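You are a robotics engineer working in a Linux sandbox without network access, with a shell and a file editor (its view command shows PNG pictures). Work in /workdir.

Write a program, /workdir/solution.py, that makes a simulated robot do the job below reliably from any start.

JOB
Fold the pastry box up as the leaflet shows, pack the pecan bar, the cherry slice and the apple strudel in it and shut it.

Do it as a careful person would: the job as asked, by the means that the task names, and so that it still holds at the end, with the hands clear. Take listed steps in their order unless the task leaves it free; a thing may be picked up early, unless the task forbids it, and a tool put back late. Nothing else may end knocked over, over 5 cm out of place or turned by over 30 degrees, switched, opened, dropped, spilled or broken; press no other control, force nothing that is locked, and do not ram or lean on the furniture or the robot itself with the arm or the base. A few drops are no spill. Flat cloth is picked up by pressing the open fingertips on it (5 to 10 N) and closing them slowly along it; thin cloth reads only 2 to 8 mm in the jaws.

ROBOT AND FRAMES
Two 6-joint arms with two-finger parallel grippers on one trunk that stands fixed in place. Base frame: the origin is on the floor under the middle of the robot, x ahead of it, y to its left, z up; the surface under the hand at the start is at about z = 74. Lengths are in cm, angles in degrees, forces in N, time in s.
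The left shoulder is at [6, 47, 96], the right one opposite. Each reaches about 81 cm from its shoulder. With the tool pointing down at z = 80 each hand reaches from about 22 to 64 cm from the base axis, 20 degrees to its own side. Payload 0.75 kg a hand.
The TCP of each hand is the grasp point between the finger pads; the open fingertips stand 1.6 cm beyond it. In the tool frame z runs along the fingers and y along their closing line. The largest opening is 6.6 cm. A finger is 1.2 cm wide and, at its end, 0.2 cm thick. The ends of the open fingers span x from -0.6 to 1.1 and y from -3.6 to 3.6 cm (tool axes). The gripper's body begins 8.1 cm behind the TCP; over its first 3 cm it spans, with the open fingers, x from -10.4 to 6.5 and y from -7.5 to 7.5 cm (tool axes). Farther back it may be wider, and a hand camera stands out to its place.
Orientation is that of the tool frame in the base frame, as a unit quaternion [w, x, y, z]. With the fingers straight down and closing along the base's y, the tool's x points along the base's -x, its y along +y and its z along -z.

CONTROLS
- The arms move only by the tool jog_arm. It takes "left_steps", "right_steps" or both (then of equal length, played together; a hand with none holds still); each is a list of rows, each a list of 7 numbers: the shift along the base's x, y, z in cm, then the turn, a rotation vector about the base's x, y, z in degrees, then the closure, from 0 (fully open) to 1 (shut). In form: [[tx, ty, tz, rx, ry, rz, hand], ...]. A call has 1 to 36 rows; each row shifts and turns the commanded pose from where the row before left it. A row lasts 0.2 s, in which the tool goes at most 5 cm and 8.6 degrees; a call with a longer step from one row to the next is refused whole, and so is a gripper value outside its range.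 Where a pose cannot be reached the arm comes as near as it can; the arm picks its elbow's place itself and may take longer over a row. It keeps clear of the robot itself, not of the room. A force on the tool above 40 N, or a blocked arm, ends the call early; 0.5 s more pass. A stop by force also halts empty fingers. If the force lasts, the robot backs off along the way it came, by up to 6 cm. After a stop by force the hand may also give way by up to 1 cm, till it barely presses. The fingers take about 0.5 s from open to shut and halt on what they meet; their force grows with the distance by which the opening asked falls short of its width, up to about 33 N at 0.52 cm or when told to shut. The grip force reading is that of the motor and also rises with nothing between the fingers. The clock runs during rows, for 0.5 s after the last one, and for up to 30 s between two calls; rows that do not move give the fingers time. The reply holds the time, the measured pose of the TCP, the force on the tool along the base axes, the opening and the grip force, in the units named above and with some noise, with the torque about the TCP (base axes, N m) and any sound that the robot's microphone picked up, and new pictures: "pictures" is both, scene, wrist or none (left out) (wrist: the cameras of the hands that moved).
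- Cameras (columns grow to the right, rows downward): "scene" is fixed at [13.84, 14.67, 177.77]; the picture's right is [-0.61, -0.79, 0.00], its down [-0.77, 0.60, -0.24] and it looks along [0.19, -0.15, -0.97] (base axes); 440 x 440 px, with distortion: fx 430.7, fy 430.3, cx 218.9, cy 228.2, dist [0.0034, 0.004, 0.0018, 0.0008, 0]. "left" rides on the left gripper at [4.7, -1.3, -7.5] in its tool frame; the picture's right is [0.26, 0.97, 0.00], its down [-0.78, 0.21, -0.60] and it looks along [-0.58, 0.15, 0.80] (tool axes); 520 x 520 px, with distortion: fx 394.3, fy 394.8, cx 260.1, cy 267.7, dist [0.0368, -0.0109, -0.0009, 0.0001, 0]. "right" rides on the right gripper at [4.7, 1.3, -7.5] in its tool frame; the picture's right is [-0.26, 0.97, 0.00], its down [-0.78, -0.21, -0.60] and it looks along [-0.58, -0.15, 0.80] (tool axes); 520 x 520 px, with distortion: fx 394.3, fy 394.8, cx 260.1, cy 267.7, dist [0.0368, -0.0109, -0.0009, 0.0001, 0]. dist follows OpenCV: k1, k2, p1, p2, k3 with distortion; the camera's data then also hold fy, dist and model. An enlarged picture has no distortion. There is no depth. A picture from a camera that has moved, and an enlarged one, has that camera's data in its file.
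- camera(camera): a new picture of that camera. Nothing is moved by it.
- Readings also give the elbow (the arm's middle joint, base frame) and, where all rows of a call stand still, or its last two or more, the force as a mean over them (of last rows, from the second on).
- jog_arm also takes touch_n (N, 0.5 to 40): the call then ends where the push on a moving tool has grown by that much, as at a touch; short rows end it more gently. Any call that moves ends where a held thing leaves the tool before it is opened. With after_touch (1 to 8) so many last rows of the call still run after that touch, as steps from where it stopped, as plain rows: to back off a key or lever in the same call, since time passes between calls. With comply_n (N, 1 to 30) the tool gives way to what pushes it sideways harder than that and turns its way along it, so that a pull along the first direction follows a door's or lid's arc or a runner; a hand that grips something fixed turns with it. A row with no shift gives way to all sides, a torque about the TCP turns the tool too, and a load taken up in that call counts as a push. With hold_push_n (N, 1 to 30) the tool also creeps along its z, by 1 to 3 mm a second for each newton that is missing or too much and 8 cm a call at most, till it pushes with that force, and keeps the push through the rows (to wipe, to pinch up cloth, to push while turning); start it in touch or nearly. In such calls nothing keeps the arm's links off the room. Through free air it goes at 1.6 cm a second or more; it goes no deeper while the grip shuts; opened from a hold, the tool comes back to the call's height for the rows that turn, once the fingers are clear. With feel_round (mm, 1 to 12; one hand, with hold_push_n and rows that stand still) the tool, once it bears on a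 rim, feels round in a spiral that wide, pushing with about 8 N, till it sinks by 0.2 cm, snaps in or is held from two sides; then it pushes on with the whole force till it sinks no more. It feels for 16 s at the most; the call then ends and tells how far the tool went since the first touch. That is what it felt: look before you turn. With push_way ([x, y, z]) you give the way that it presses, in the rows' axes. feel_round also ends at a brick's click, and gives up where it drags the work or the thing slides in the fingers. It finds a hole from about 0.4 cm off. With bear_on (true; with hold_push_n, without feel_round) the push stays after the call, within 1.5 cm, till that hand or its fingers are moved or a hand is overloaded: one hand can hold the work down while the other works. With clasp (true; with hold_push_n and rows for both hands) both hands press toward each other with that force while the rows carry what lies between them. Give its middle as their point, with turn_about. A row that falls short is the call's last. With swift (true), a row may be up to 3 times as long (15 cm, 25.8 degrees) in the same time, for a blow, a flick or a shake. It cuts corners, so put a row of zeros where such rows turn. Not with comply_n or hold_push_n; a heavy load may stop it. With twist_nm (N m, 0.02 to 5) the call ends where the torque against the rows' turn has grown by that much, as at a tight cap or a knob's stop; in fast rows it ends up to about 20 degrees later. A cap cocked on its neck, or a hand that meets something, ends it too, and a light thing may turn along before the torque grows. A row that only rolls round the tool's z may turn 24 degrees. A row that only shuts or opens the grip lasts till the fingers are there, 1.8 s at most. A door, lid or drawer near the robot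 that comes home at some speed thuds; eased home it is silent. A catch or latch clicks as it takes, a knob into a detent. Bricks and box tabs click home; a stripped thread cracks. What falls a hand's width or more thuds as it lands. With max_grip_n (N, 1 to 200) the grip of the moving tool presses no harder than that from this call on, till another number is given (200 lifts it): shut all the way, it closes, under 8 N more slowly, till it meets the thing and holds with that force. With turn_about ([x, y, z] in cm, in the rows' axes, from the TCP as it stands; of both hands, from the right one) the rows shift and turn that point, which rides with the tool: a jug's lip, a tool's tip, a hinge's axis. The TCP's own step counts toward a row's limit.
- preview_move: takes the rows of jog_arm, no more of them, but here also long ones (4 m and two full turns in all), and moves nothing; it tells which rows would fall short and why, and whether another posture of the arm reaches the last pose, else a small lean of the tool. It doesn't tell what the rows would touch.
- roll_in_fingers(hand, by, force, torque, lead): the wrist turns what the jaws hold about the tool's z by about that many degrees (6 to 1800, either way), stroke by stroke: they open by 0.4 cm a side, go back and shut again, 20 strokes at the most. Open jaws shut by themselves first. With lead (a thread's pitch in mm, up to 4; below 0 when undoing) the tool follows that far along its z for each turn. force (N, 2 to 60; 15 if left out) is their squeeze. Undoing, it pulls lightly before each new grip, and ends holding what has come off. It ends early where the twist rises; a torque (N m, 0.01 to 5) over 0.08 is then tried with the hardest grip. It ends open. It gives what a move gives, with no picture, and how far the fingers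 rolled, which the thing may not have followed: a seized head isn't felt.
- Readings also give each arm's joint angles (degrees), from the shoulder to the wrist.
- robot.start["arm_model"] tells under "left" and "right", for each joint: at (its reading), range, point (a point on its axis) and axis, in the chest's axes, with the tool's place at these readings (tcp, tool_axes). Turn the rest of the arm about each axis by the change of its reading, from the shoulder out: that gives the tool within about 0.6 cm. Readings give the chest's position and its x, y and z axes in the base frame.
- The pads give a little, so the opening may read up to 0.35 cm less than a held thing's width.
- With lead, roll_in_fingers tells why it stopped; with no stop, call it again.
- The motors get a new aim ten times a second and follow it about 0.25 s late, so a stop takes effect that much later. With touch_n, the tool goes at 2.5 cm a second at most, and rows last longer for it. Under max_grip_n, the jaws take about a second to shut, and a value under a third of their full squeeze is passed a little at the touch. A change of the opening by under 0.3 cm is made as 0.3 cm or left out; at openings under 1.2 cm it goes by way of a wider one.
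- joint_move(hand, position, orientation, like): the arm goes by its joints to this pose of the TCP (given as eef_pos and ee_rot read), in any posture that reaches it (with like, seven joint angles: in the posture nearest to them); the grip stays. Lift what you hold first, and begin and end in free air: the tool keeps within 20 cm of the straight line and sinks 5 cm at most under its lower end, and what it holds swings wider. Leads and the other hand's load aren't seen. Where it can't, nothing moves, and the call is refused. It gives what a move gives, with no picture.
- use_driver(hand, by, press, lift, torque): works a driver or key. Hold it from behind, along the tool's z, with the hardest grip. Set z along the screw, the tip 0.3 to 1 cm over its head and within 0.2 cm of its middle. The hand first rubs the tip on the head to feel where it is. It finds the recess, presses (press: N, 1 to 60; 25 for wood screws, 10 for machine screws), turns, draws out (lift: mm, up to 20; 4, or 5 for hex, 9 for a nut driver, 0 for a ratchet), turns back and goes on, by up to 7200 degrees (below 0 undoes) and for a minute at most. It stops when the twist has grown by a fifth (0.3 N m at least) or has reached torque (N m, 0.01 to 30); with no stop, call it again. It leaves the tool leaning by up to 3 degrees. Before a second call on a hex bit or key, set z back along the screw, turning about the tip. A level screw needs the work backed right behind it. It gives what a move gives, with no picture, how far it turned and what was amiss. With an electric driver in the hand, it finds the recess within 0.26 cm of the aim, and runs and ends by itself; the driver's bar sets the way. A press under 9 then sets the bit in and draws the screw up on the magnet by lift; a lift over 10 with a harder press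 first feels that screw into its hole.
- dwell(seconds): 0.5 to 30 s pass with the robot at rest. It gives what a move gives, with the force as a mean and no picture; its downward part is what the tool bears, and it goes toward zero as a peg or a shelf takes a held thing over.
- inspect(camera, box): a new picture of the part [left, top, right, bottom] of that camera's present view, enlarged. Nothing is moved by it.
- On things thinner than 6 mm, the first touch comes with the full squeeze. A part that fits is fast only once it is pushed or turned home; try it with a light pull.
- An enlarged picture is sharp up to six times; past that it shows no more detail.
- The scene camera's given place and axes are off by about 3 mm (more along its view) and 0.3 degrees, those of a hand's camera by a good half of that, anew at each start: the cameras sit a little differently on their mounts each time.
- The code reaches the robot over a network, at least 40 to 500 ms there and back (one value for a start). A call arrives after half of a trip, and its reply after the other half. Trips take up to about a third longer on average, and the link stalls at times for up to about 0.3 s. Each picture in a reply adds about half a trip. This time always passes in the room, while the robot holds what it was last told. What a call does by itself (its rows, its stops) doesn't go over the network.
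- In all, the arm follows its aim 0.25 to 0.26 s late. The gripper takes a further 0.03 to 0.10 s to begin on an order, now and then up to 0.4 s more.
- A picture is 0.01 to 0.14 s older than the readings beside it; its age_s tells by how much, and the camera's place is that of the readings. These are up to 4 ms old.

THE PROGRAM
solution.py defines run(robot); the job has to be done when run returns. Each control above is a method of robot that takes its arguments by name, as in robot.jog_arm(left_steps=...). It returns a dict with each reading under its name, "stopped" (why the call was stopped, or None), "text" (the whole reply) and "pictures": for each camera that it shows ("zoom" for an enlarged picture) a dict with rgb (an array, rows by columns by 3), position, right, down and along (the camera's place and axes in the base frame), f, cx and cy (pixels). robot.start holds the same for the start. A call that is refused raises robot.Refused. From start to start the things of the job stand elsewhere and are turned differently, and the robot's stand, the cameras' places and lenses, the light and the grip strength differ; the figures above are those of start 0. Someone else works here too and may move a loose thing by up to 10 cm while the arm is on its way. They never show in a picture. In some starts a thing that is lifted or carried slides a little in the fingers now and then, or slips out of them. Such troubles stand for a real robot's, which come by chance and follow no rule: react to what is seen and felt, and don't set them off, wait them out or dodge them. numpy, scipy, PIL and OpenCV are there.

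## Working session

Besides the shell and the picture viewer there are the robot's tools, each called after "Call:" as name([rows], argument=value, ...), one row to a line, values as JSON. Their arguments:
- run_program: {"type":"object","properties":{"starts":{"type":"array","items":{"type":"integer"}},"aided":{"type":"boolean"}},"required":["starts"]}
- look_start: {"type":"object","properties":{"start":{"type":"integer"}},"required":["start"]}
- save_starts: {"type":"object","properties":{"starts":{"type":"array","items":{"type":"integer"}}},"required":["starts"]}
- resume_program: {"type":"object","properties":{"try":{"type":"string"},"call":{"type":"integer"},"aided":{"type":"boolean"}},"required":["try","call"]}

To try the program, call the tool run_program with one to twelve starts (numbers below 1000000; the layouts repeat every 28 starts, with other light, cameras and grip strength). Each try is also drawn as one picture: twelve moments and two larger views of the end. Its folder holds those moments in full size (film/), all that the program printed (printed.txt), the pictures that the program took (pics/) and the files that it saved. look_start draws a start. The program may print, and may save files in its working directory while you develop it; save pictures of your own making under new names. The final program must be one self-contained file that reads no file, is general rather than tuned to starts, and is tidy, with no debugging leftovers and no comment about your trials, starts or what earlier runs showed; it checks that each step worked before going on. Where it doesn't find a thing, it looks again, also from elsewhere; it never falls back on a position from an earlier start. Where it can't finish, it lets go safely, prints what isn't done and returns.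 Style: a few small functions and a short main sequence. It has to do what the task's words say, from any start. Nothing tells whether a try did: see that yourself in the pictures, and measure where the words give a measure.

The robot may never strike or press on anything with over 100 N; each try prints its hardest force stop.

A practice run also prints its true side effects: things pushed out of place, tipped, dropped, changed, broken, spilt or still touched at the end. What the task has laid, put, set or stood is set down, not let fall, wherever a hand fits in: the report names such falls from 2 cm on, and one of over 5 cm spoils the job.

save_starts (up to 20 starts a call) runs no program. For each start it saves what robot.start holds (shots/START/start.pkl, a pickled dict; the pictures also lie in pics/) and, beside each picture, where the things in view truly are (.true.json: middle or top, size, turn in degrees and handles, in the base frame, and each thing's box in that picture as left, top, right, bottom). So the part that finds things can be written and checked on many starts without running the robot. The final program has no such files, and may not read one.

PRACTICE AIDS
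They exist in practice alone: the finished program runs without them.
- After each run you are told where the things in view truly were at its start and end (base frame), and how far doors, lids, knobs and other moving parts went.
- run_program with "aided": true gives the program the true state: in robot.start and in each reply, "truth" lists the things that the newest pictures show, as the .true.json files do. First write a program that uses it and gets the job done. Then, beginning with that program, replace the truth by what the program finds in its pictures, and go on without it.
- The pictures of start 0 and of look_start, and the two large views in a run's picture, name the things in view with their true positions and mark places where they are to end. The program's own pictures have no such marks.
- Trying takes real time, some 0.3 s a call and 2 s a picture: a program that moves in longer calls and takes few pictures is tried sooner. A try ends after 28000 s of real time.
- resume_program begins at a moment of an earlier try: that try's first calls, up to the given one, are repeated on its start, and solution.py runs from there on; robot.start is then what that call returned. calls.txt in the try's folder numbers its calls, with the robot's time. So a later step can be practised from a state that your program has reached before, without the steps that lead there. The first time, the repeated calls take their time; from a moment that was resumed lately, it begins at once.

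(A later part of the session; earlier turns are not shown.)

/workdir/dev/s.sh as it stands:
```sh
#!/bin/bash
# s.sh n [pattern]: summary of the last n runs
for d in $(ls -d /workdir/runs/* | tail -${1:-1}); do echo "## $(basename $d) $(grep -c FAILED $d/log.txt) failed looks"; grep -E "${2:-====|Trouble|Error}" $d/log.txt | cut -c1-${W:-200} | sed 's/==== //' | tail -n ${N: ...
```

Call:
run_program(starts=[35,127,134,124,125,128,29,32], aided=true)

```text
start 35: the program ran to its end; ended at 82 s after 54 calls; force stops 0; side effects: none; picture: runs/115_start35/film.png
truly, at the start (base frame, cm): pastry box middle [50.9, 16.6, 74.1], turned 3.0 degrees; pecan bar middle [55.7, -25.0, 75.6], turned 57.0 degrees; pastry box inside top [50.9, 16.8, 74.3], turned 3.0 degrees; cherry slice middle [59.7, -18.8, 75.5], turned 57.0 degrees; apple strudel middle [63.7, -12.6, 75.8], turned 55.0 degrees; pastry box left side middle [40.2, 15.9, 74.1], turned to 0.0 degrees (shut 90.0, open 0.0); pastry box left front ear middle [40.9, 4.5, 74.1], turned to -0.0 degrees (shut 90.0, open 0.0); pastry box left back ear middle [39.6, 27.0, 74.1], turned to 0.0 degrees (shut 90.0, open 0.0); baking tray middle [59.7, -18.8, 74.5], turned 57.0 degrees; pastry box inner wall middle [51.9, 0.3, 74.1], turned to -0.0 degrees (shut 90.0, open 0.0); pastry box front wall middle [51.6, 5.4, 74.1], turned to -0.0 degrees (shut 90.0, open 0.0); pastry box back wall middle [50.2, 27.7, 74.1], turned to -0.0 degrees (shut 90.0, open 0.0); pastry box wall top middle [51.7, 2.8, 74.1], turned to -0.0 degrees (shut 90.0, open 0.0); pastry box left lid wing middle [39.9, 38.1, 74.1], turned to 0.0 degrees (shut 90.0, open 0.0); pastry box right side middle [61.5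, 17.2, 74.1], turned to 0.0 degrees (shut 90.0, open 0.0); pastry box lid middle [49.6, 38.4, 74.1], turned to 0.0 degrees (shut 90.0, open 0.0)
truly, at the end (base frame, cm): pastry box middle [50.9, 16.6, 74.1], turned 3.0 degrees; pecan bar middle [55.7, -25.0, 75.6], turned 57.0 degrees; pastry box inside top [50.9, 16.8, 74.3], turned 3.0 degrees; cherry slice middle [59.7, -18.8, 75.5], turned 57.0 degrees; apple strudel middle [63.7, -12.6, 75.8], turned 55.0 degrees; pastry box left lid wing middle [39.9, 38.1, 74.1], turned to 0.0 degrees (shut 90.0, open 0.0); pastry box left back ear middle [39.6, 27.0, 74.1], turned to 0.0 degrees (shut 90.0, open 0.0); pastry box lid middle [49.6, 38.4, 74.1], turned to 0.0 degrees (shut 90.0, open 0.0); pastry box left side middle [40.2, 15.9, 74.1], turned to 0.0 degrees (shut 90.0, open 0.0); pastry box back wall middle [50.2, 27.7, 74.1], turned to -0.0 degrees (shut 90.0, open 0.0); pastry box lid flap middle [49.0, 48.6, 74.1], turned to 0.0 degrees (shut 90.0, open 0.0); pastry box right lid wing middle [59.2, 39.3, 74.1], turned to 0.0 degrees (shut 90.0, open 0.0); pastry box right back ear middle [60.8, 28.3, 74.1], turned to 0.0 degrees (shut 90.0, open 0.0); baking tray middle [59.7, -18.8, 74.5], turned 57.0 degrees; pastry box right side middle [61.5, 17.2, 74.1], turned to 0.0 degrees (shut 90.0, open 0.0); pastry box front wall middle [51.6, 5.4, 74.1], turned to -0.0 degrees (shut 90.0, open 0.0)
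truly, parts that move: pastry box left side turns from 90 (shut) to 0 (open) degrees: 0 at the start, 0 to 0 on the way, 0 at the end; pastry box left front ear turns from 90 (shut) to 0 (open) degrees: -0 at the start, -0 to -0 on the way, -0 at the end; pastry box left back ear turns from 90 (shut) to 0 (open) degrees: 0 at the start, 0 to 0 on the way, 0 at the end; pastry box inner wall turns from 90 (shut) to 0 (open) degrees: -0 at the start, -0 to -0 on the way, -0 at the end; pastry box front wall turns from 90 (shut) to 0 (open) degrees: -0 at the start, -0 to -0 on the way, -0 at the end; pastry box back wall turns from 90 (shut) to 0 (open) degrees: -0 at the start, -0 to -0 on the way, -0 at the end; pastry box wall top turns from 90 (shut) to 0 (open) degrees: -0 at the start, -0 to -0 on the way, -0 at the end; pastry box left lid wing turns from 90 (shut) to 0 (open) degrees: 0 at the start, 0 to 0 on the way, 0 at the end

start 127: the program ran to its end; ended at 75 s after 48 calls; force stops 0; side effects: none; picture: runs/115_start127/film.png
truly, at the start (base frame, cm): pastry box middle [40.1, 19.1, 74.1], turned 15.0 degrees; pecan bar middle [47.5, -34.0, 75.6], turned 115.0 degrees; pastry box inside top [40.1, 19.3, 74.3], turned 15.0 degrees; cherry slice middle [44.4, -27.3, 75.5], turned 115.0 degrees; apple strudel middle [41.2, -20.6, 75.8], turned 113.0 degrees; pastry box left front ear middle [32.7, 5.4, 74.1], turned to -0.0 degrees (shut 90.0, open 0.0); pastry box left side middle [29.8, 16.4, 74.1], turned to 0.0 degrees (shut 90.0, open 0.0); pastry box front wall middle [42.9, 8.3, 74.1], turned to -0.0 degrees (shut 90.0, open 0.0); pastry box wall top middle [43.6, 5.8, 74.1], turned to -0.0 degrees (shut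 90.0, open 0.0); pastry box inner wall middle [44.2, 3.3, 74.1], turned to -0.0 degrees (shut 90.0, open 0.0); pastry box left back ear middle [27.0, 27.2, 74.1], turned to 0.0 degrees (shut 90.0, open 0.0); pastry box right front ear middle [53.3, 10.7, 74.1], turned to -0.0 degrees (shut 90.0, open 0.0); pastry box back wall middle [37.3, 29.9, 74.1], turned to -0.0 degrees (shut 90.0, open 0.0); baking tray middle [44.4, -27.3, 74.5], turned 115.0 degrees; pastry box right side middle [50.4, 21.8, 74.1], turned to 0.0 degrees (shut 90.0, open 0.0); pastry box right back ear middle [47.6, 32.5, 74.1], turned to 0.0 degrees (shut 90.0, open 0.0)
truly, at the end (base frame, cm): pastry box middle [40.1, 19.1, 74.1], turned 15.0 degrees; pecan bar middle [47.5, -34.0, 75.6], turned 115.0 degrees; pastry box inside top [40.1, 19.3, 74.3], turned 15.0 degrees; cherry slice middle [44.4, -27.3, 75.5], turned 115.0 degrees; apple strudel middle [41.2, -20.6, 75.8], turned 113.0 degrees; pastry box left lid wing middle [25.2, 38.1, 74.1], turned to 0.0 degrees (shut 90.0, open 0.0); pastry box left back ear middle [27.0, 27.2, 74.1], turned to 0.0 degrees (shut 90.0, open 0.0); pastry box back wall middle [37.3, 29.9, 74.1], turned to -0.0 degrees (shut 90.0, open 0.0); pastry box lid middle [34.6, 40.2, 74.1], turned to 0.0 degrees (shut 90.0, open 0.0); pastry box lid flap middle [32.1, 50.1, 74.1], turned to 0.0 degrees (shut 90.0, open 0.0); pastry box left side middle [29.8, 16.4, 74.1], turned to 0.0 degrees (shut 90.0, open 0.0); pastry box right lid wing middle [43.9, 43.0, 74.1], turned to 0.0 degrees (shut 90.0, open 0.0); baking tray middle [44.4, -27.3, 74.5], turned 115.0 degrees; pastry box right back ear middle [47.6, 32.5, 74.1], turned to 0.0 degrees (shut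 90.0, open 0.0); pastry box right side middle [50.4, 21.8, 74.1], turned to 0.0 degrees (shut 90.0, open 0.0); pastry box left front ear middle [32.7, 5.4, 74.1], turned to -0.0 degrees (shut 90.0, open 0.0)
truly, parts that move: pastry box left front ear turns from 90 (shut) to 0 (open) degrees: -0 at the start, -0 to -0 on the way, -0 at the end; pastry box left side turns from 90 (shut) to 0 (open) degrees: 0 at the start, 0 to 0 on the way, 0 at the end; pastry box front wall turns from 90 (shut) to 0 (open) degrees: -0 at the start, -0 to -0 on the way, -0 at the end; pastry box wall top turns from 90 (shut) to 0 (open) degrees: -0 at the start, -0 to -0 on the way, -0 at the end; pastry box inner wall turns from 90 (shut) to 0 (open) degrees: -0 at the start, -0 to -0 on the way, -0 at the end; pastry box left back ear turns from 90 (shut) to 0 (open) degrees: 0 at the start, 0 to 0 on the way, 0 at the end; pastry box right front ear turns from 90 (shut) to 0 (open) degrees: -0 at the start, -0 to -0 on the way, -0 at the end; pastry box back wall turns from 90 (shut) to 0 (open) degrees: -0 at the start, -0 to -0 on the way, -0 at the end

start 134: the program ran to its end; ended at 89 s after 48 calls; force stops 0; side effects: none; picture: runs/115_start134/film.png
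truly, at the start (base frame, cm): pastry box middle [46.6, 20.1, 74.1], turned 27.0 degrees; pecan bar middle [38.8, -19.6, 75.6], turned -16.0 degrees; pastry box inside top [46.5, 20.2, 74.3], turned 27.0 degrees; cherry slice middle [46.0, -21.5, 75.5], turned -16.0 degrees; apple strudel middle [53.1, -23.5, 75.8], turned -18.0 degrees; pastry box left side middle [37.1, 15.2, 74.1], turned to 0.0 degrees (shut 90.0, open 0.0); pastry box left front ear middle [42.4, 5.0, 74.1], turned to -0.0 degrees (shut 90.0, open 0.0); baking tray middle [46.0, -21.5, 74.5], turned -15.0 degrees; pastry box left back ear middle [32.0, 25.1, 74.1], turned to 0.0 degrees (shut 90.0, open 0.0); pastry box front wall middle [51.7, 10.2, 74.1], turned to -0.0 degrees (shut 90.0, open 0.0); pastry box wall top middle [52.9, 7.9, 74.1], turned to -0.0 degrees (shut 90.0, open 0.0); pastry box inner wall middle [54.1, 5.6, 74.1], turned to -0.0 degrees (shut 90.0, open 0.0); pastry box back wall middle [41.4, 30.0, 74.1], turned to -0.0 degrees (shut 90.0, open 0.0); pastry box left lid wing middle [27.8, 35.3, 74.1], turned to 0.0 degrees (shut 90.0, open 0.0); pastry box right side middle [56.0, 25.0, 74.1], turned to 0.0 degrees (shut 90.0, open 0.0); pastry box right front ear middle [61.3, 14.8, 74.1], turned to -0.0 degrees (shut 90.0, open 0.0)
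truly, at the end (base frame, cm): pastry box middle [46.6, 20.1, 74.1], turned 27.0 degrees; pecan bar middle [38.8, -19.6, 75.6], turned -16.0 degrees; pastry box inside top [46.5, 20.2, 74.3], turned 27.0 degrees; cherry slice middle [46.0, -21.5, 75.5], turned -16.0 degrees; apple strudel middle [53.1, -23.5, 75.8], turned -18.0 degrees; pastry box left lid wing middle [27.8, 35.3, 74.1], turned to 0.0 degrees (shut 90.0, open 0.0); pastry box lid middle [36.5, 39.5, 74.1], turned to 0.0 degrees (shut 90.0, open 0.0); pastry box left back ear middle [32.0, 25.1, 74.1], turned to 0.0 degrees (shut 90.0, open 0.0); pastry box back wall middle [41.4, 30.0, 74.1], turned to -0.0 degrees (shut 90.0, open 0.0); pastry box lid flap middle [31.8, 48.5, 74.1], turned to 0.0 degrees (shut 90.0, open 0.0); pastry box right lid wing middle [45.0, 44.2, 74.1], turned to 0.0 degrees (shut 90.0, open 0.0); baking tray middle [46.0, -21.5, 74.5], turned -15.0 degrees; pastry box left side middle [37.1, 15.2, 74.1], turned to 0.0 degrees (shut 90.0, open 0.0); pastry box right back ear middle [50.9, 34.8, 74.1], turned to 0.0 degrees (shut 90.0, open 0.0); pastry box right side middle [56.0, 25.0, 74.1], turned to 0.0 degrees (shut 90.0, open 0.0); pastry box left front ear middle [42.4, 5.0, 74.1], turned to -0.0 degrees (shut 90.0, open 0.0)
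truly, parts that move: pastry box left side turns from 90 (shut) to 0 (open) degrees: 0 at the start, 0 to 0 on the way, 0 at the end; pastry box left front ear turns from 90 (shut) to 0 (open) degrees: -0 at the start, -0 to -0 on the way, -0 at the end; pastry box left back ear turns from 90 (shut) to 0 (open) degrees: 0 at the start, 0 to 0 on the way, 0 at the end; pastry box front wall turns from 90 (shut) to 0 (open) degrees: -0 at the start, -0 to -0 on the way, -0 at the end; pastry box wall top turns from 90 (shut) to 0 (open) degrees: -0 at the start, -0 to -0 on the way, -0 at the end; pastry box inner wall turns from 90 (shut) to 0 (open) degrees: -0 at the start, -0 to -0 on the way, -0 at the end; pastry box back wall turns from 90 (shut) to 0 (open) degrees: -0 at the start, -0 to -0 on the way, -0 at the end; pastry box left lid wing turns from 90 (shut) to 0 (open) degrees: 0 at the start, 0 to 0 on the way, 0 at the end

start 124: the program ran to its end; ended at 83 s after 50 calls; force stops 0; side effects: none; picture: runs/115_start124/film.png
truly, at the start (base frame, cm): pastry box middle [46.0, 18.5, 74.1], turned -2.0 degrees; pecan bar middle [42.7, -21.4, 75.6], turned 134.0 degrees; pastry box inside top [46.0, 18.6, 74.3], turned -2.0 degrees; cherry slice middle [37.5, -16.1, 75.5], turned 134.0 degrees; apple strudel middle [32.4, -10.8, 75.8], turned 132.0 degrees; pastry box left front ear middle [34.9, 7.5, 74.1], turned to -0.0 degrees (shut 90.0, open 0.0); pastry box left side middle [35.3, 18.9, 74.1], turned to 0.0 degrees (shut 90.0, open 0.0); baking tray middle [37.5, -16.1, 74.5], turned 134.0 degrees; pastry box front wall middle [45.5, 7.3, 74.1], turned to -0.0 degrees (shut 90.0, open 0.0); pastry box wall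 top middle [45.4, 4.7, 74.1], turned to -0.0 degrees (shut 90.0, open 0.0); pastry box inner wall middle [45.3, 2.2, 74.1], turned to -0.0 degrees (shut 90.0, open 0.0); pastry box left back ear middle [35.8, 30.0, 74.1], turned to 0.0 degrees (shut 90.0, open 0.0); pastry box back wall middle [46.4, 29.6, 74.1], turned to -0.0 degrees (shut 90.0, open 0.0); pastry box right front ear middle [56.2, 6.6, 74.1], turned to -0.0 degrees (shut 90.0, open 0.0); pastry box right side middle [56.6, 18.0, 74.1], turned to 0.0 degrees (shut 90.0, open 0.0); pastry box right back ear middle [57.1, 29.1, 74.1], turned to 0.0 degrees (shut 90.0, open 0.0)
truly, at the end (base frame, cm): pastry box middle [46.0, 18.5, 74.1], turned -2.0 degrees; pecan bar middle [42.7, -21.4, 75.6], turned 134.0 degrees; pastry box inside top [46.0, 18.6, 74.3], turned -2.0 degrees; cherry slice middle [37.5, -16.1, 75.5], turned 134.0 degrees; apple strudel middle [32.4, -10.8, 75.8], turned 132.0 degrees; pastry box left back ear middle [35.8, 30.0, 74.1], turned to 0.0 degrees (shut 90.0, open 0.0); pastry box left lid wing middle [37.2, 41.0, 74.1], turned to 0.0 degrees (shut 90.0, open 0.0); pastry box left side middle [35.3, 18.9, 74.1], turned to 0.0 degrees (shut 90.0, open 0.0); pastry box back wall middle [46.4, 29.6, 74.1], turned to -0.0 degrees (shut 90.0, open 0.0); pastry box lid middle [46.9, 40.3, 74.1], turned to 0.0 degrees (shut 90.0, open 0.0); baking tray middle [37.5, -16.1, 74.5], turned 134.0 degrees; pastry box lid flap middle [47.3, 50.5, 74.1], turned to 0.0 degrees (shut 90.0, open 0.0); pastry box left front ear middle [34.9, 7.5, 74.1], turned to -0.0 degrees (shut 90.0, open 0.0); pastry box right lid wing middle [56.5, 40.2, 74.1], turned to 0.0 degrees (shut 90.0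, open 0.0); pastry box right back ear middle [57.1, 29.1, 74.1], turned to 0.0 degrees (shut 90.0, open 0.0); pastry box front wall middle [45.5, 7.3, 74.1], turned to -0.0 degrees (shut 90.0, open 0.0)
truly, parts that move: pastry box left front ear turns from 90 (shut) to 0 (open) degrees: -0 at the start, -0 to -0 on the way, -0 at the end; pastry box left side turns from 90 (shut) to 0 (open) degrees: 0 at the start, 0 to 0 on the way, 0 at the end; pastry box front wall turns from 90 (shut) to 0 (open) degrees: -0 at the start, -0 to -0 on the way, -0 at the end; pastry box wall top turns from 90 (shut) to 0 (open) degrees: -0 at the start, -0 to -0 on the way, -0 at the end; pastry box inner wall turns from 90 (shut) to 0 (open) degrees: -0 at the start, -0 to -0 on the way, -0 at the end; pastry box left back ear turns from 90 (shut) to 0 (open) degrees: 0 at the start, 0 to 0 on the way, 0 at the end; pastry box back wall turns from 90 (shut) to 0 (open) degrees: -0 at the start, -0 to -0 on the way, -0 at the end; pastry box right front ear turns from 90 (shut) to 0 (open) degrees: -0 at the start, -0 to -0 on the way, -0 at the end

start 125: the program ran to its end; ended at 102 s after 46 calls; force stops 0; side effects: none; picture: runs/115_start125/film.png
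truly, at the start (base frame, cm): pastry box middle [33.3, 20.6, 74.1], turned 25.0 degrees; pecan bar middle [36.5, -9.3, 75.6], turned -120.0 degrees; pastry box inside top [33.2, 20.8, 74.3], turned 25.0 degrees; cherry slice middle [32.9, -15.7, 75.5], turned -120.0 degrees; apple strudel middle [29.3, -22.2, 75.8], turned -122.0 degrees; baking tray middle [32.9, -15.7, 74.5], turned -119.0 degrees; pastry box left front ear middle [28.6, 5.8, 74.1], turned to -0.0 degrees (shut 90.0, open 0.0); pastry box inner wall middle [40.3, 5.9, 74.1], turned to -0.0 degrees (shut 90.0, open 0.0); pastry box right side middle [42.9, 25.2, 74.1], turned to 0.0 degrees (shut 90.0, open 0.0); pastry box wall top middle [39.2, 8.2, 74.1], turned to -0.0 degrees (shut 90.0, open 0.0); pastry box right front ear middle [47.8, 14.9, 74.1], turned to -0.0 degrees (shut 90.0, open 0.0); pastry box front wall middle [38.1, 10.5, 74.1], turned to -0.0 degrees (shut 90.0, open 0.0); pastry box right back ear middle [38.2, 35.2, 74.1], turned to 0.0 degrees (shut 90.0, open 0.0); pastry box back wall middle [28.5, 30.7, 74.1], turned to -0.0 degrees (shut 90.0, open 0.0); pastry box left side middle [23.7, 16.1, 74.1], turned to 0.0 degrees (shut 90.0, open 0.0); pastry box left back ear middle [18.9, 26.1, 74.1], turned to 0.0 degrees (shut 90.0, open 0.0)
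truly, at the end (base frame, cm): pastry box middle [33.3, 20.6, 74.1], turned 25.0 degrees; pecan bar middle [36.5, -9.3, 75.6], turned -120.0 degrees; pastry box inside top [33.2, 20.8, 74.3], turned 25.0 degrees; cherry slice middle [32.9, -15.7, 75.5], turned -120.0 degrees; apple strudel middle [29.3, -22.2, 75.8], turned -122.0 degrees; pastry box back wall middle [28.5, 30.7, 74.1], turned to -0.0 degrees (shut 90.0, open 0.0); pastry box lid middle [24.0, 40.4, 74.1], turned to 0.0 degrees (shut 90.0, open 0.0); pastry box right back ear middle [38.2, 35.2, 74.1], turned to 0.0 degrees (shut 90.0, open 0.0); pastry box right lid wing middle [32.6, 44.8, 74.1], turned to 0.0 degrees (shut 90.0, open 0.0); pastry box left back ear middle [18.9, 26.1, 74.1], turned to 0.0 degrees (shut 90.0, open 0.0); pastry box left lid wing middle [15.1, 36.5, 74.1], turned to 0.0 degrees (shut 90.0, open 0.0); pastry box right side middle [42.9, 25.2, 74.1], turned to 0.0 degrees (shut 90.0, open 0.0); baking tray middle [32.9, -15.7, 74.5], turned -119.0 degrees; pastry box lid flap middle [19.6, 49.6, 74.1], turned to 0.0 degrees (shut 90.0, open 0.0); pastry box left side middle [23.7, 16.1, 74.1], turned to 0.0 degrees (shut 90.0, open 0.0); pastry box front wall middle [38.1, 10.5, 74.1], turned to -0.0 degrees (shut 90.0, open 0.0)
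truly, parts that move: pastry box left front ear turns from 90 (shut) to 0 (open) degrees: -0 at the start, -0 to -0 on the way, -0 at the end; pastry box inner wall turns from 90 (shut) to 0 (open) degrees: -0 at the start, -0 to -0 on the way, -0 at the end; pastry box right side turns from 90 (shut) to 0 (open) degrees: 0 at the start, 0 to 0 on the way, 0 at the end; pastry box wall top turns from 90 (shut) to 0 (open) degrees: -0 at the start, -0 to -0 on the way, -0 at the end; pastry box right front ear turns from 90 (shut) to 0 (open) degrees: -0 at the start, -0 to -0 on the way, -0 at the end; pastry box front wall turns from 90 (shut) to 0 (open) degrees: -0 at the start, -0 to -0 on the way, -0 at the end; pastry box right back ear turns from 90 (shut) to 0 (open) degrees: 0 at the start, 0 to 0 on the way, 0 at the end; pastry box back wall turns from 90 (shut) to 0 (open) degrees: -0 at the start, -0 to -0 on the way, -0 at the end

start 128: the program ran to its end; ended at 89 s after 50 calls; force stops 0; side effects: none; picture: runs/115_start128/film.png
truly, at the start (base frame, cm): pastry box middle [47.1, 17.1, 74.1], turned -10.0 degrees; pecan bar middle [48.1, -20.9, 75.6], turned -54.0 degrees; pastry box inside top [47.1, 17.3, 74.3], turned -10.0 degrees; cherry slice middle [52.5, -26.8, 75.5], turned -54.0 degrees; apple strudel middle [56.9, -32.7, 75.8], turned -56.0 degrees; pastry box left front ear middle [34.5, 7.8, 74.1], turned to -0.0 degrees (shut 90.0, open 0.0); pastry box left side middle [36.6, 19.0, 74.1], turned to 0.0 degrees (shut 90.0, open 0.0); pastry box wall top middle [44.6, 3.5, 74.1], turned to -0.0 degrees (shut 90.0, open 0.0); pastry box front wall middle [45.1, 6.1, 74.1], turned to -0.0 degrees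 (shut 90.0, open 0.0); pastry box inner wall middle [44.1, 1.0, 74.1], turned to -0.0 degrees (shut 90.0, open 0.0); baking tray middle [52.5, -26.8, 74.5], turned -53.0 degrees; pastry box left back ear middle [38.6, 29.9, 74.1], turned to 0.0 degrees (shut 90.0, open 0.0); pastry box right front ear middle [55.5, 3.9, 74.1], turned to -0.0 degrees (shut 90.0, open 0.0); pastry box back wall middle [49.1, 28.1, 74.1], turned to -0.0 degrees (shut 90.0, open 0.0); pastry box right side middle [57.6, 15.2, 74.1], turned to 0.0 degrees (shut 90.0, open 0.0)
truly, at the end (base frame, cm): pastry box middle [47.1, 17.1, 74.1], turned -10.0 degrees; pecan bar middle [48.1, -20.9, 75.6], turned -54.0 degrees; pastry box inside top [47.1, 17.3, 74.3], turned -10.0 degrees; cherry slice middle [52.5, -26.8, 75.5], turned -54.0 degrees; apple strudel middle [56.9, -32.7, 75.8], turned -56.0 degrees; pastry box left back ear middle [38.6, 29.9, 74.1], turned to 0.0 degrees (shut 90.0, open 0.0); pastry box left lid wing middle [41.6, 40.6, 74.1], turned to 0.0 degrees (shut 90.0, open 0.0); pastry box left side middle [36.6, 19.0, 74.1], turned to 0.0 degrees (shut 90.0, open 0.0); pastry box back wall middle [49.1, 28.1, 74.1], turned to -0.0 degrees (shut 90.0, open 0.0); pastry box lid middle [51.0, 38.6, 74.1], turned to 0.0 degrees (shut 90.0, open 0.0); baking tray middle [52.5, -26.8, 74.5], turned -53.0 degrees; pastry box left front ear middle [34.5, 7.8, 74.1], turned to -0.0 degrees (shut 90.0, open 0.0); pastry box lid flap middle [52.9, 48.6, 74.1], turned to 0.0 degrees (shut 90.0, open 0.0); pastry box right back ear middle [59.6, 26.1, 74.1], turned to 0.0 degrees (shut 90.0, open 0.0); pastry box right lid wing middle [60.6, 37.1, 74.1], turned to 0.0 degrees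 (shut 90.0, open 0.0); pastry box front wall middle [45.1, 6.1, 74.1], turned to -0.0 degrees (shut 90.0, open 0.0)
truly, parts that move: pastry box left front ear turns from 90 (shut) to 0 (open) degrees: -0 at the start, -0 to -0 on the way, -0 at the end; pastry box left side turns from 90 (shut) to 0 (open) degrees: 0 at the start, 0 to 0 on the way, 0 at the end; pastry box wall top turns from 90 (shut) to 0 (open) degrees: -0 at the start, -0 to -0 on the way, -0 at the end; pastry box front wall turns from 90 (shut) to 0 (open) degrees: -0 at the start, -0 to -0 on the way, -0 at the end; pastry box inner wall turns from 90 (shut) to 0 (open) degrees: -0 at the start, -0 to -0 on the way, -0 at the end; pastry box left back ear turns from 90 (shut) to 0 (open) degrees: 0 at the start, 0 to 0 on the way, 0 at the end; pastry box right front ear turns from 90 (shut) to 0 (open) degrees: -0 at the start, -0 to -0 on the way, -0 at the end; pastry box back wall turns from 90 (shut) to 0 (open) degrees: -0 at the start, -0 to -0 on the way, -0 at the end

start 29: the program ran to its end; ended at 84 s after 53 calls; force stops 0; side effects: none; picture: runs/115_start29/film.png
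truly, at the start (base frame, cm): pastry box middle [47.7, 18.9, 74.1], turned 6.0 degrees; pecan bar middle [64.5, -15.1, 75.6], turned -179.0 degrees; pastry box inside top [47.7, 19.1, 74.3], turned 6.0 degrees; cherry slice middle [57.1, -15.3, 75.5], turned -179.0 degrees; apple strudel middle [49.7, -15.6, 75.8], turned 179.0 degrees; pastry box left side middle [37.1, 17.8, 74.1], turned to 0.0 degrees (shut 90.0, open 0.0); pastry box left back ear middle [36.0, 28.8, 74.1], turned to 0.0 degrees (shut 90.0, open 0.0); pastry box left front ear middle [38.3, 6.4, 74.1], turned to -0.0 degrees (shut 90.0, open 0.0); pastry box back wall middle [46.5, 30.0, 74.1], turned to -0.0 degrees (shut 90.0, open 0.0); pastry box front wall middle [48.9, 7.8, 74.1], turned to -0.0 degrees (shut 90.0, open 0.0); pastry box wall top middle [49.1, 5.2, 74.1], turned to -0.0 degrees (shut 90.0, open 0.0); pastry box inner wall middle [49.4, 2.7, 74.1], turned to -0.0 degrees (shut 90.0, open 0.0); pastry box right side middle [58.3, 20.0, 74.1], turned to 0.0 degrees (shut 90.0, open 0.0); pastry box left lid wing middle [35.7, 39.9, 74.1], turned to 0.0 degrees (shut 90.0, open 0.0); pastry box right back ear middle [57.1, 31.1, 74.1], turned to 0.0 degrees (shut 90.0, open 0.0); pastry box lid middle [45.4, 40.6, 74.1], turned to 0.0 degrees (shut 90.0, open 0.0)
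truly, at the end (base frame, cm): pastry box middle [47.7, 18.9, 74.1], turned 6.0 degrees; pecan bar middle [64.5, -15.1, 75.6], turned -179.0 degrees; pastry box inside top [47.7, 19.1, 74.3], turned 6.0 degrees; cherry slice middle [57.1, -15.3, 75.5], turned -179.0 degrees; apple strudel middle [49.7, -15.6, 75.8], turned 179.0 degrees; pastry box left back ear middle [36.0, 28.8, 74.1], turned to 0.0 degrees (shut 90.0, open 0.0); pastry box left lid wing middle [35.7, 39.9, 74.1], turned to 0.0 degrees (shut 90.0, open 0.0); pastry box lid middle [45.4, 40.6, 74.1], turned to 0.0 degrees (shut 90.0, open 0.0); pastry box back wall middle [46.5, 30.0, 74.1], turned to -0.0 degrees (shut 90.0, open 0.0); pastry box left side middle [37.1, 17.8, 74.1], turned to 0.0 degrees (shut 90.0, open 0.0); pastry box lid flap middle [44.3, 50.7, 74.1], turned to 0.0 degrees (shut 90.0, open 0.0); pastry box right lid wing middle [55.0, 41.9, 74.1], turned to 0.0 degrees (shut 90.0, open 0.0); pastry box right back ear middle [57.1, 31.1, 74.1], turned to 0.0 degrees (shut 90.0, open 0.0); pastry box left front ear middle [38.3, 6.4, 74.1], turned to -0.0 degrees (shut 90.0, open 0.0); pastry box right side middle [58.3, 20.0, 74.1], turned to 0.0 degrees (shut 90.0, open 0.0); pastry box front wall middle [48.9, 7.8, 74.1], turned to -0.0 degrees (shut 90.0, open 0.0)
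truly, parts that move: pastry box left side turns from 90 (shut) to 0 (open) degrees: 0 at the start, 0 to 0 on the way, 0 at the end; pastry box left back ear turns from 90 (shut) to 0 (open) degrees: 0 at the start, 0 to 0 on the way, 0 at the end; pastry box left front ear turns from 90 (shut) to 0 (open) degrees: -0 at the start, -0 to -0 on the way, -0 at the end; pastry box back wall turns from 90 (shut) to 0 (open) degrees: -0 at the start, -0 to -0 on the way, -0 at the end; pastry box front wall turns from 90 (shut) to 0 (open) degrees: -0 at the start, -0 to -0 on the way, -0 at the end; pastry box wall top turns from 90 (shut) to 0 (open) degrees: -0 at the start, -0 to -0 on the way, -0 at the end; pastry box inner wall turns from 90 (shut) to 0 (open) degrees: -0 at the start, -0 to -0 on the way, -0 at the end; pastry box right side turns from 90 (shut) to 0 (open) degrees: 0 at the start, 0 to 0 on the way, 0 at the end

start 32: the program ran to its end; ended at 98 s after 50 calls; force stops 0; side effects: none; picture: runs/115_start32/film.png
truly, at the start (base frame, cm): pastry box middle [31.2, 8.5, 74.1], turned -6.0 degrees; pecan bar middle [42.4, -25.1, 75.6], turned 4.0 degrees; pastry box inside top [31.2, 8.7, 74.3], turned -6.0 degrees; cherry slice middle [49.8, -24.6, 75.5], turned 4.0 degrees; apple strudel middle [57.2, -24.0, 75.8], turned 2.0 degrees; pastry box right side middle [41.8, 7.4, 74.1], turned to 0.0 degrees (shut 90.0, open 0.0); pastry box front wall middle [30.1, -2.6, 74.1], turned to -0.0 degrees (shut 90.0, open 0.0); baking tray middle [49.8, -24.6, 74.5], turned 4.0 degrees; pastry box right front ear middle [40.7, -4.0, 74.1], turned to -0.0 degrees (shut 90.0, open 0.0); pastry box wall top middle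 [29.8, -5.2, 74.1], turned to -0.0 degrees (shut 90.0, open 0.0); pastry box inner wall middle [29.6, -7.7, 74.1], turned to -0.0 degrees (shut 90.0, open 0.0); pastry box back wall middle [32.4, 19.6, 74.1], turned to -0.0 degrees (shut 90.0, open 0.0); pastry box left side middle [20.6, 9.6, 74.1], turned to 0.0 degrees (shut 90.0, open 0.0); pastry box right back ear middle [43.0, 18.5, 74.1], turned to 0.0 degrees (shut 90.0, open 0.0); pastry box left front ear middle [19.5, -1.8, 74.1], turned to -0.0 degrees (shut 90.0, open 0.0); pastry box left back ear middle [21.8, 20.6, 74.1], turned to 0.0 degrees (shut 90.0, open 0.0)
truly, at the end (base frame, cm): pastry box middle [31.2, 8.5, 74.1], turned -6.0 degrees; pecan bar middle [42.4, -25.1, 75.6], turned 4.0 degrees; pastry box inside top [31.2, 8.7, 74.3], turned -6.0 degrees; cherry slice middle [49.8, -24.6, 75.5], turned 4.0 degrees; apple strudel middle [57.2, -24.0, 75.8], turned 2.0 degrees; pastry box lid middle [33.5, 30.2, 74.1], turned to 0.0 degrees (shut 90.0, open 0.0); pastry box left lid wing middle [23.9, 31.5, 74.1], turned to 0.0 degrees (shut 90.0, open 0.0); pastry box lid flap middle [34.5, 40.4, 74.1], turned to 0.0 degrees (shut 90.0, open 0.0); pastry box right lid wing middle [43.1, 29.5, 74.1], turned to 0.0 degrees (shut 90.0, open 0.0); pastry box back wall middle [32.4, 19.6, 74.1], turned to -0.0 degrees (shut 90.0, open 0.0); pastry box left back ear middle [21.8, 20.6, 74.1], turned to 0.0 degrees (shut 90.0, open 0.0); pastry box right back ear middle [43.0, 18.5, 74.1], turned to 0.0 degrees (shut 90.0, open 0.0); baking tray middle [49.8, -24.6, 74.5], turned 4.0 degrees; pastry box left side middle [20.6, 9.6, 74.1], turned to 0.0 degrees (shut 90.0, open 0.0); pastry box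 inner wall middle [29.6, -7.7, 74.1], turned to -0.0 degrees (shut 90.0, open 0.0); pastry box wall top middle [29.8, -5.2, 74.1], turned to -0.0 degrees (shut 90.0, open 0.0)
truly, parts that move: pastry box right side turns from 90 (shut) to 0 (open) degrees: 0 at the start, 0 to 0 on the way, 0 at the end; pastry box front wall turns from 90 (shut) to 0 (open) degrees: -0 at the start, -0 to -0 on the way, -0 at the end; pastry box right front ear turns from 90 (shut) to 0 (open) degrees: -0 at the start, -0 to -0 on the way, -0 at the end; pastry box wall top turns from 90 (shut) to 0 (open) degrees: -0 at the start, -0 to -0 on the way, -0 at the end; pastry box inner wall turns from 90 (shut) to 0 (open) degrees: -0 at the start, -0 to -0 on the way, -0 at the end; pastry box back wall turns from 90 (shut) to 0 (open) degrees: -0 at the start, -0 to -0 on the way, -0 at the end; pastry box left side turns from 90 (shut) to 0 (open) degrees: 0 at the start, 0 to 0 on the way, 0 at the end; pastry box right back ear turns from 90 (shut) to 0 (open) degrees: 0 at the start, 0 to 0 on the way, 0 at the end
```

```bash
cd /workdir/dev; W=110 N=12 ./s.sh 8 'hover|Error|Trouble|result False'
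```

```text
## 115_start124 0 failed looks
   hover pecan bar [0.2  0.52] 2 tilt 36
   hover cherry slice [0.18 0.17] 0 tilt 24
   hover apple strudel [0.04 0.71] 0 tilt 24
## 115_start125 0 failed looks
   hover pecan bar [0.27 1.02] 0 tilt 40
   hover cherry slice [0.31 0.47] 0 tilt 28
   hover apple strudel [0.24 1.03] 0 tilt 24
## 115_start127 0 failed looks
   hover pecan bar [0.1  0.23] 0 tilt 24
   hover cherry slice [0.13 0.33] 0 tilt 16
   hover apple strudel [0.14 0.33] 0 tilt 8
## 115_start128 0 failed looks
   hover pecan bar [0.2  0.15] 0 tilt 24
   hover cherry slice [0. 0.] 0 tilt 16
   hover apple strudel [0.14 0.21] 0 tilt 8
## 115_start134 0 failed looks
   hover pecan bar [0.14 0.48] 0 tilt 32
   hover cherry slice [0. 0.] 0 tilt 16
   hover apple strudel [0.08 0.24] 0 tilt 8
## 115_start29 0 failed looks
   hover pecan bar [0.01 0.25] -2 tilt 40
   hover cherry slice [0.21 0.52] -2 tilt 32
   hover apple strudel [0. 0.] 2 tilt 12
## 115_start32 1 failed looks
   hover pecan bar [0.28 0.48] 0 tilt 32
   hover cherry slice [0.27 0.23] 0 tilt 16
   hover apple strudel [0.02 0.5 ] 0 tilt 8
## 115_start35 0 failed looks
   hover pecan bar [0.07 0.35] 0 tilt 28
   hover cherry slice [0.08 0.34] -2 tilt 20
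   hover apple strudel [0.27 0.49] 0 tilt 40
```

```bash
cd /workdir/dev; ls; cat src/70_pack.py; cat fin.py
```

```text
b.sh
dry.py
ds.py
ds2.py
e1.py
e10.py
e10_apple.pkl
e10_cherr.pkl
e11.pkl
e11.py
e12.py
e13.py
e13_0.pkl
e13_1.pkl
e14.py
e15.py
e16.py
e17.py
e18.py
e19.py
e2.py
e20.py
e21.py
e3.py
e4.py
e5.py
e6.py
e7.py
e8.pkl
e8.py
e9.py
ed.py
fin.py
final.py
final_101.py
k.py
kin.py
l.sh
last.sh
lay.py
lead.py
lib0.py
lk.sh
m1.py
m2.py
mall.py
mk.sh
mont.py
mp.py
mtest.py
off.py
ortho.py
probe.py
pry.py
pry2.py
reach.py
reach2.py
rep.py
rep2.py
res.py
resume.py
s.sh
src
src_089
src_092
src_097
src_099
src_100
src_101
src_114
src_old
t.py
tools.py
vis.py
wings.py


# ---------------------------------------------------------------- packing
PAD, SOFT = np.array([0.42, 0, 1.0]), 3.5
# Where each pastry is lowered and where it is laid, across the box; the cherry slice moves the pecan bar up.
LANES = {'pecan bar': (3.9, 3.9), 'cherry slice': (-1.5, 0.55), 'apple strudel': (-4.4, -4.4)}


def pastry_axes(cell, name, middle, yaw):
    """The tool's axes for taking the pastry and for laying it lengthwise in the box.

    One that lies far out is taken askew, which the jaws put right, and at need with one finger higher."""
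    arm, (X, Y, _) = cell.right, cell.box.R.T
    lane, turn = cell.at(LANES[name][0], 0, 2), (yaw - cell.box.yaw() + 90) % 180 - 90
    lays = [leaning(arm, lane, X, -Y, tilt) for tilt in range(0, 41, 4)]

    def poses(axes):
        return [put(PAD, point + z * UP, R) for z in (0, 9) for point, R in zip((middle, lane), axes)]
    for skew, roll in ((0, 0), (8, 0), (16, 0), (16, 6), (22, 6), (22, 12), (22, 18), (22, 24)):
        choices = [(Rz(turn + flip + a) @ rv(b * Y) @ lay, lay)
                   for lay in lays for flip in (0, 180) for a in {skew, -skew} for b in {roll, -roll}]
        with contextlib.suppress(Trouble):
            return easiest(arm, choices, poses, 10, 4)
    raise Trouble(f'the {name} is out of reach')


def take_pastry(cell, name, middle, yaw, sure):
    """Grips the pastry softly, unless its place is unsure and it is not seen right under the fingers.

    Gives the tool's axes for laying it."""
    arm = cell.right
    R, lay = pastry_axes(cell, name, middle, yaw)
    point = np.array([*middle[:2], TABLE + PASTRIES[name] - 0.3 - 1.3 * abs(R[2, 1])])
    in_box = np.abs(cell.in_box_frame(point)[:2]).max() < 8
    travel(arm, *put(PAD, point + 8 * UP, R), height=TABLE + 11)
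    arm.follow([(*put(PAD, point + 3.5 * UP, R), 4.9 if in_box else 6)], step=1.5)
    arm.settle(0.2)
    found = spot(arm.view(), cell.wood, name, middle + 0.6 * UP, 3, 0.4)
    offset = np.abs((found[0] - middle) @ Rz(yaw))[:2] if found else np.full(2, np.inf)
    log('   hover', name, offset, found and round((found[1] - yaw + 90) % 180 - 90), 'tilt', round(atand(np.hypot(*R[:2, 2]), -R[2, 2])))  #dev
    if not sure and (np.any(offset > (0.9, 3)) or abs(sind(found[1] - yaw)) > 0.25):
        return None
    if getattr(cell, 'dry', 0): return lay  #dev
    arm.move(*put(PAD, point, R), step=0.7)
    arm.set_opening(0, 6, max_grip_n=SOFT)
    return lay


def holds_pastry(arm):
    return 2.3 < arm.read('opening') < 4.6


def box_in_place(cell, held):
    """Looks at the box past what the right hand holds; if that hides too much of it, with the left hand."""
    if cell.look(cell.right, held=held):
        return True
    survey(cell.left, cell.at(0, 18, 2), 38)
    seen = cell.look(cell.left)
    park(cell.left)
    return seen


def carry_to_lane(cell, name, R):
    """Carries the pastry over its lane, looks at the box and sets it down. Tells whether it got there.

    The farther the wrist turns, the more the pastry tips on the way, and so the higher it is carried."""
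    arm, (p0, R0), (lowered, laid) = cell.right, cell.right.goal(), LANES[name]

    def pose(x, z):
        return put(PAD, cell.at(x, 0.2, THICK + PASTRIES[name] - 0.7 + z), R)
    high = 6.5 + min(3.5, abs(arm.joints(*pose(lowered, 7))[5] - arm.q[5]) / 55)
    if not (holds_pastry(arm) and arm.move(p0 + high * UP, R0, step=1.2) and holds_pastry(arm)):
        return False
    cell.doubt(0.1, 0.2)
    corners = np.array([cell.at(lowered + x, y, z) for x in (-2.1, 2.1) for y in (-6, 6) for z in (high, high + 3)])
    if not (arm.swing(*pose(lowered, high)) and holds_pastry(arm) and box_in_place(cell, corners)):
        return False
    arm.move(*pose(lowered, 3.2), step=1.2)
    arm.settle(0.15)
    return holds_pastry(arm) and arm.move(*pose(lowered, 0.3), step=0.6) and holds_pastry(arm) \
        and arm.follow([pose(laid, 0.3), pose(laid, 0)], step=0.3)


def lay_pastry(cell, name, R):
    """Sets what the right hand holds down in its lane, or else where it lay."""
    arm, (p0, R0), width, there = cell.right, cell.right.goal(), cell.right.read('opening'), False
    with contextlib.suppress(Trouble):
        there = carry_to_lane(cell, name, R)
    if not there and holds_pastry(arm):
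        travel(arm, p0 + 2 * UP, R0, height=p0[2] + 10)
        arm.move(p0, R0, step=0.7)
    arm.set_opening(max(width, 3.4) + 0.7, 3)
    lift_off(arm, 8)


def pack(cell, name):
    """Takes the pastry from wherever it lies till it is seen lying in its lane."""
    near, before = cell.tray[0], np.zeros(3)
    for attempt in range(6):
        middle, yaw = find_pastry(cell, name, near)
        X, Y, _ = cell.in_box_frame(middle)
        if abs(X - LANES[name][1]) < 1.1 and abs(Y) < 2.6 and abs(sind(yaw - cell.box.yaw())) < 0.16:
            return
        if attempt:
            inspect(cell, cell.right, 0, 0)
        lay = take_pastry(cell, name, middle, yaw, np.linalg.norm(middle - before) < 1)
        if lay is not None:
            lay_pastry(cell, name, lay)
        near, before = cell.at(*cell.right.tip()), middle
    raise Trouble(f'the {name} does not come to lie in the box')
"""Builds the final program: the sources without their #dev lines."""
import ast, builtins, glob, re, sys
text = ''
for f in sorted(glob.glob('/workdir/dev/src/[1-7]*.py')):
    text += ''.join(l for l in open(f) if not l.rstrip().endswith('#dev')).strip('\n') + '\n\n\n'
text = re.sub(r'\n{4,}', '\n\n\n', text).rstrip('\n') + '\n'
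tree = ast.parse(text)
defined, used = set(), set()
for n in ast.walk(tree):
    if isinstance(n, (ast.FunctionDef, ast.ClassDef)): defined.add(n.name)
    elif isinstance(n, ast.Name): (defined if isinstance(n.ctx, ast.Store) else used).add(n.id)
    elif isinstance(n, ast.Attribute): (defined if isinstance(n.ctx, ast.Store) else used).add('.' + n.attr)
    elif isinstance(n, ast.arg): defined.add(n.arg)
    elif isinstance(n, ast.alias): defined.add(n.asname or n.name)
    elif isinstance(n, ast.ExceptHandler) and n.name: defined.add(n.name)
print('undefined', sorted(u for u in used if u[0] != '.' and u not in defined and not hasattr(builtins, u)))
print('unused', sorted(d for d in defined if d not in used and '.' + d not in used and d not in ('_', 'run', '__init__')))
for fn in ast.walk(tree):
    if isinstance(fn, ast.FunctionDef):
        names = [n for n in ast.walk(fn) if isinstance(n, ast.Name)]
        local = {n.id for n in names if isinstance(n.ctx, ast.Store)} | {a.arg for a in fn.args.args}
        left = local - {n.id for n in names if isinstance(n.ctx, ast.Load)} - {'_'}
        if left: print('  unused in', fn.name, left)
print('dev words', re.findall(r'#dev|\bmark\(|\bshot\(|\btrace\(|HOOK|NOTE|truth|\blog\(\'|open\(', text))
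print(text.count('\n'), 'lines; longest', max(map(len, text.split('\n'))))
open(sys.argv[1] if len(sys.argv) > 1 else '/workdir/solution.py', 'w').write(text)
```

```bash
cd /workdir/dev; cat src/25_pastry.py; ls ../runs/115_*/ | head -40; cat b.sh; cat mp.py
```

```text
# ---------------------------------------------------------------- the pastries and how they are seen
PASTRIES = {'pecan bar': 2.4, 'cherry slice': 2.3, 'apple strudel': 2.8}
GRID = 0.25


def ramp(x, low, high):
    return np.clip((x - low) / (high - low), 0, 1)


def relief(image):
    return image - cv2.GaussianBlur(image, (0, 0), 2)


def tints(view):
    """Redness, yellowness and brightness of each pixel; where the red is washed out, the redness is guessed."""
    r, g, b = cv2.split(np.log(cv2.GaussianBlur(np.float32(view.rgb), (0, 0), 0.8) + 8))
    return np.dstack([np.where(r > np.log(255), np.maximum(r - g, 0.4 * (g - b)), r - g), g - b, g])


def stencil(yaw, margin):
    """A pastry's outline, grown by a margin, with its short axis along yaw."""
    ticks = np.arange(-28, 29) * GRID
    across, along = np.abs(np.dstack(np.meshgrid(ticks, ticks, indexing='ij')) @ Rz(yaw)[:2, :2]).transpose(2, 0, 1)
    return np.float32(ramp(np.minimum(1.95 - across, 5 - along) + margin, -GRID / 2, GRID / 2))


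def spot(view, wood, name, centre, reach, least):
    """The middle of a pastry and the turn of its short axis, if it is seen within reach of centre.

    Its colours are judged against those of the table's wood."""
    ticks = np.arange(-reach - 7, reach + 7, GRID)
    points = centre + np.dstack([*np.meshgrid(ticks, ticks, indexing='ij'), np.zeros((len(ticks),) * 2)])
    u, v = np.float32(view.pixels(points)).transpose(2, 0, 1)
    red, yellow, light = cv2.split(cv2.remap(tints(view) - wood, u, v, cv2.INTER_LINEAR))
    clear = np.float32(cv2.remap(view.clear, u, v, cv2.INTER_NEAREST))
    lattice = clear * ramp(relief(light), 0.03, 0.1) * ramp(-relief(red), 0, 0.04) \
        * ramp(relief(yellow), -0.02, 0.02) * ramp(red + yellow, -0.05, 0.05)
    glaze = ramp(red - 0.6 * yellow, 0.05, 0.12)
    dough = ramp(yellow - red, 0.08, 0.18) * ramp(yellow, 0, 0.08) * ramp(red, -0.3, -0.2)
    like = clear * {'pecan bar': glaze, 'cherry slice': np.maximum(glaze, lattice), 'apple strudel': dough}[name]
    found = []
    for yaw in range(0, 180, 2):
        body = stencil(yaw, 0)
        ring, core = stencil(yaw, 0.8) - body, stencil(yaw, -0.6)
        score = cv2.filter2D(like, -1, body / body.sum() - 0.6 * ring / ring.sum())
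        score += 0.4 * cv2.filter2D(1 - clear, -1, body / body.sum())
        latticed = ramp(cv2.filter2D(lattice, -1, core / core.sum()), 0.06, 0.17)
        score -= 0.5 * (1 - latticed if name == 'cherry slice' else latticed)
        i = np.unravel_index(score.argmax(), score.shape)
        found.append((score[i], points[i], yaw))
    score, middle, yaw = max(found, key=lambda f: f[0])
    log('   spot', name, round(float(score), 2), middle[:2], yaw, HOOK.pastry(name, view, middle, yaw))  #dev
    return (middle, yaw) if score > least else None


../runs/115_start124/:
calls.txt
film
film.png
fit_0003.jpg
fit_0005.jpg
fit_0009.jpg
fit_0012.jpg
fit_0014.jpg
fit_0016.jpg
fit_0018.jpg
fit_0022.jpg
fit_0024.jpg
fit_0027.jpg
fit_0032.jpg
fit_0035.jpg
fit_0040.jpg
fit_0042.jpg
fit_0044.jpg
fit_0047.jpg
log.txt
pics
printed.txt
replies.pkl
snaps.pkl
solution.py
v_28.pkl
v_36.pkl
v_48.pkl

../runs/115_start125/:
calls.txt
film
film.png
fit_0003.jpg
fit_0005.jpg
fit_0009.jpg
fit_0011.jpg
fit_0013.jpg
fit_0015.jpg
#!/bin/bash
# b.sh main.py [run checkpoint]: dev build
cd /workdir/dev; cat src/[1-7]*.py src/90_dev.py $1 > /workdir/solution.py
if [ -n "$2" ]; then python3 - "$2" "$3" >> /workdir/solution.py <<'P'
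import sys,glob,base64,pickle
k=sys.argv[2]
f=sorted(glob.glob(f'/workdir/runs/{sys.argv[1]}*/'+('snaps.pkl' if k.isdigit() else f'ck_{k}.pkl')),key=len)[0]; b=open(f,'rb').read()
if k.isdigit(): b=pickle.loads(b)[int(k)]
print(f'RESUME={base64.b64encode(b)!r}'); print(f.split('/')[-2],'call',pickle.loads(b)['calls'],file=sys.stderr)
P
fi
python3 -m py_compile /workdir/solution.py
def main(cell):
    cell.verbose=0; cell.dry=1
    get_bearings(cell); park(cell.left)
    cell.box=within_lid_reach(cell)
    for name in LANES:
        near=cell.tray[0]
        for _ in range(2):
            middle,yaw=find_pastry(cell,name,near)
            lay=take_pastry(cell,name,middle,yaw,False)
            pickle.dump((name,middle,yaw,cell.wood,cell.right.view().__dict__),open(f'v_{cell.calls}.pkl','wb'))
            log('   result',lay is not None)
            if lay is not None: break
            near=cell.at(*cell.right.tip())
    park(cell.right)
```

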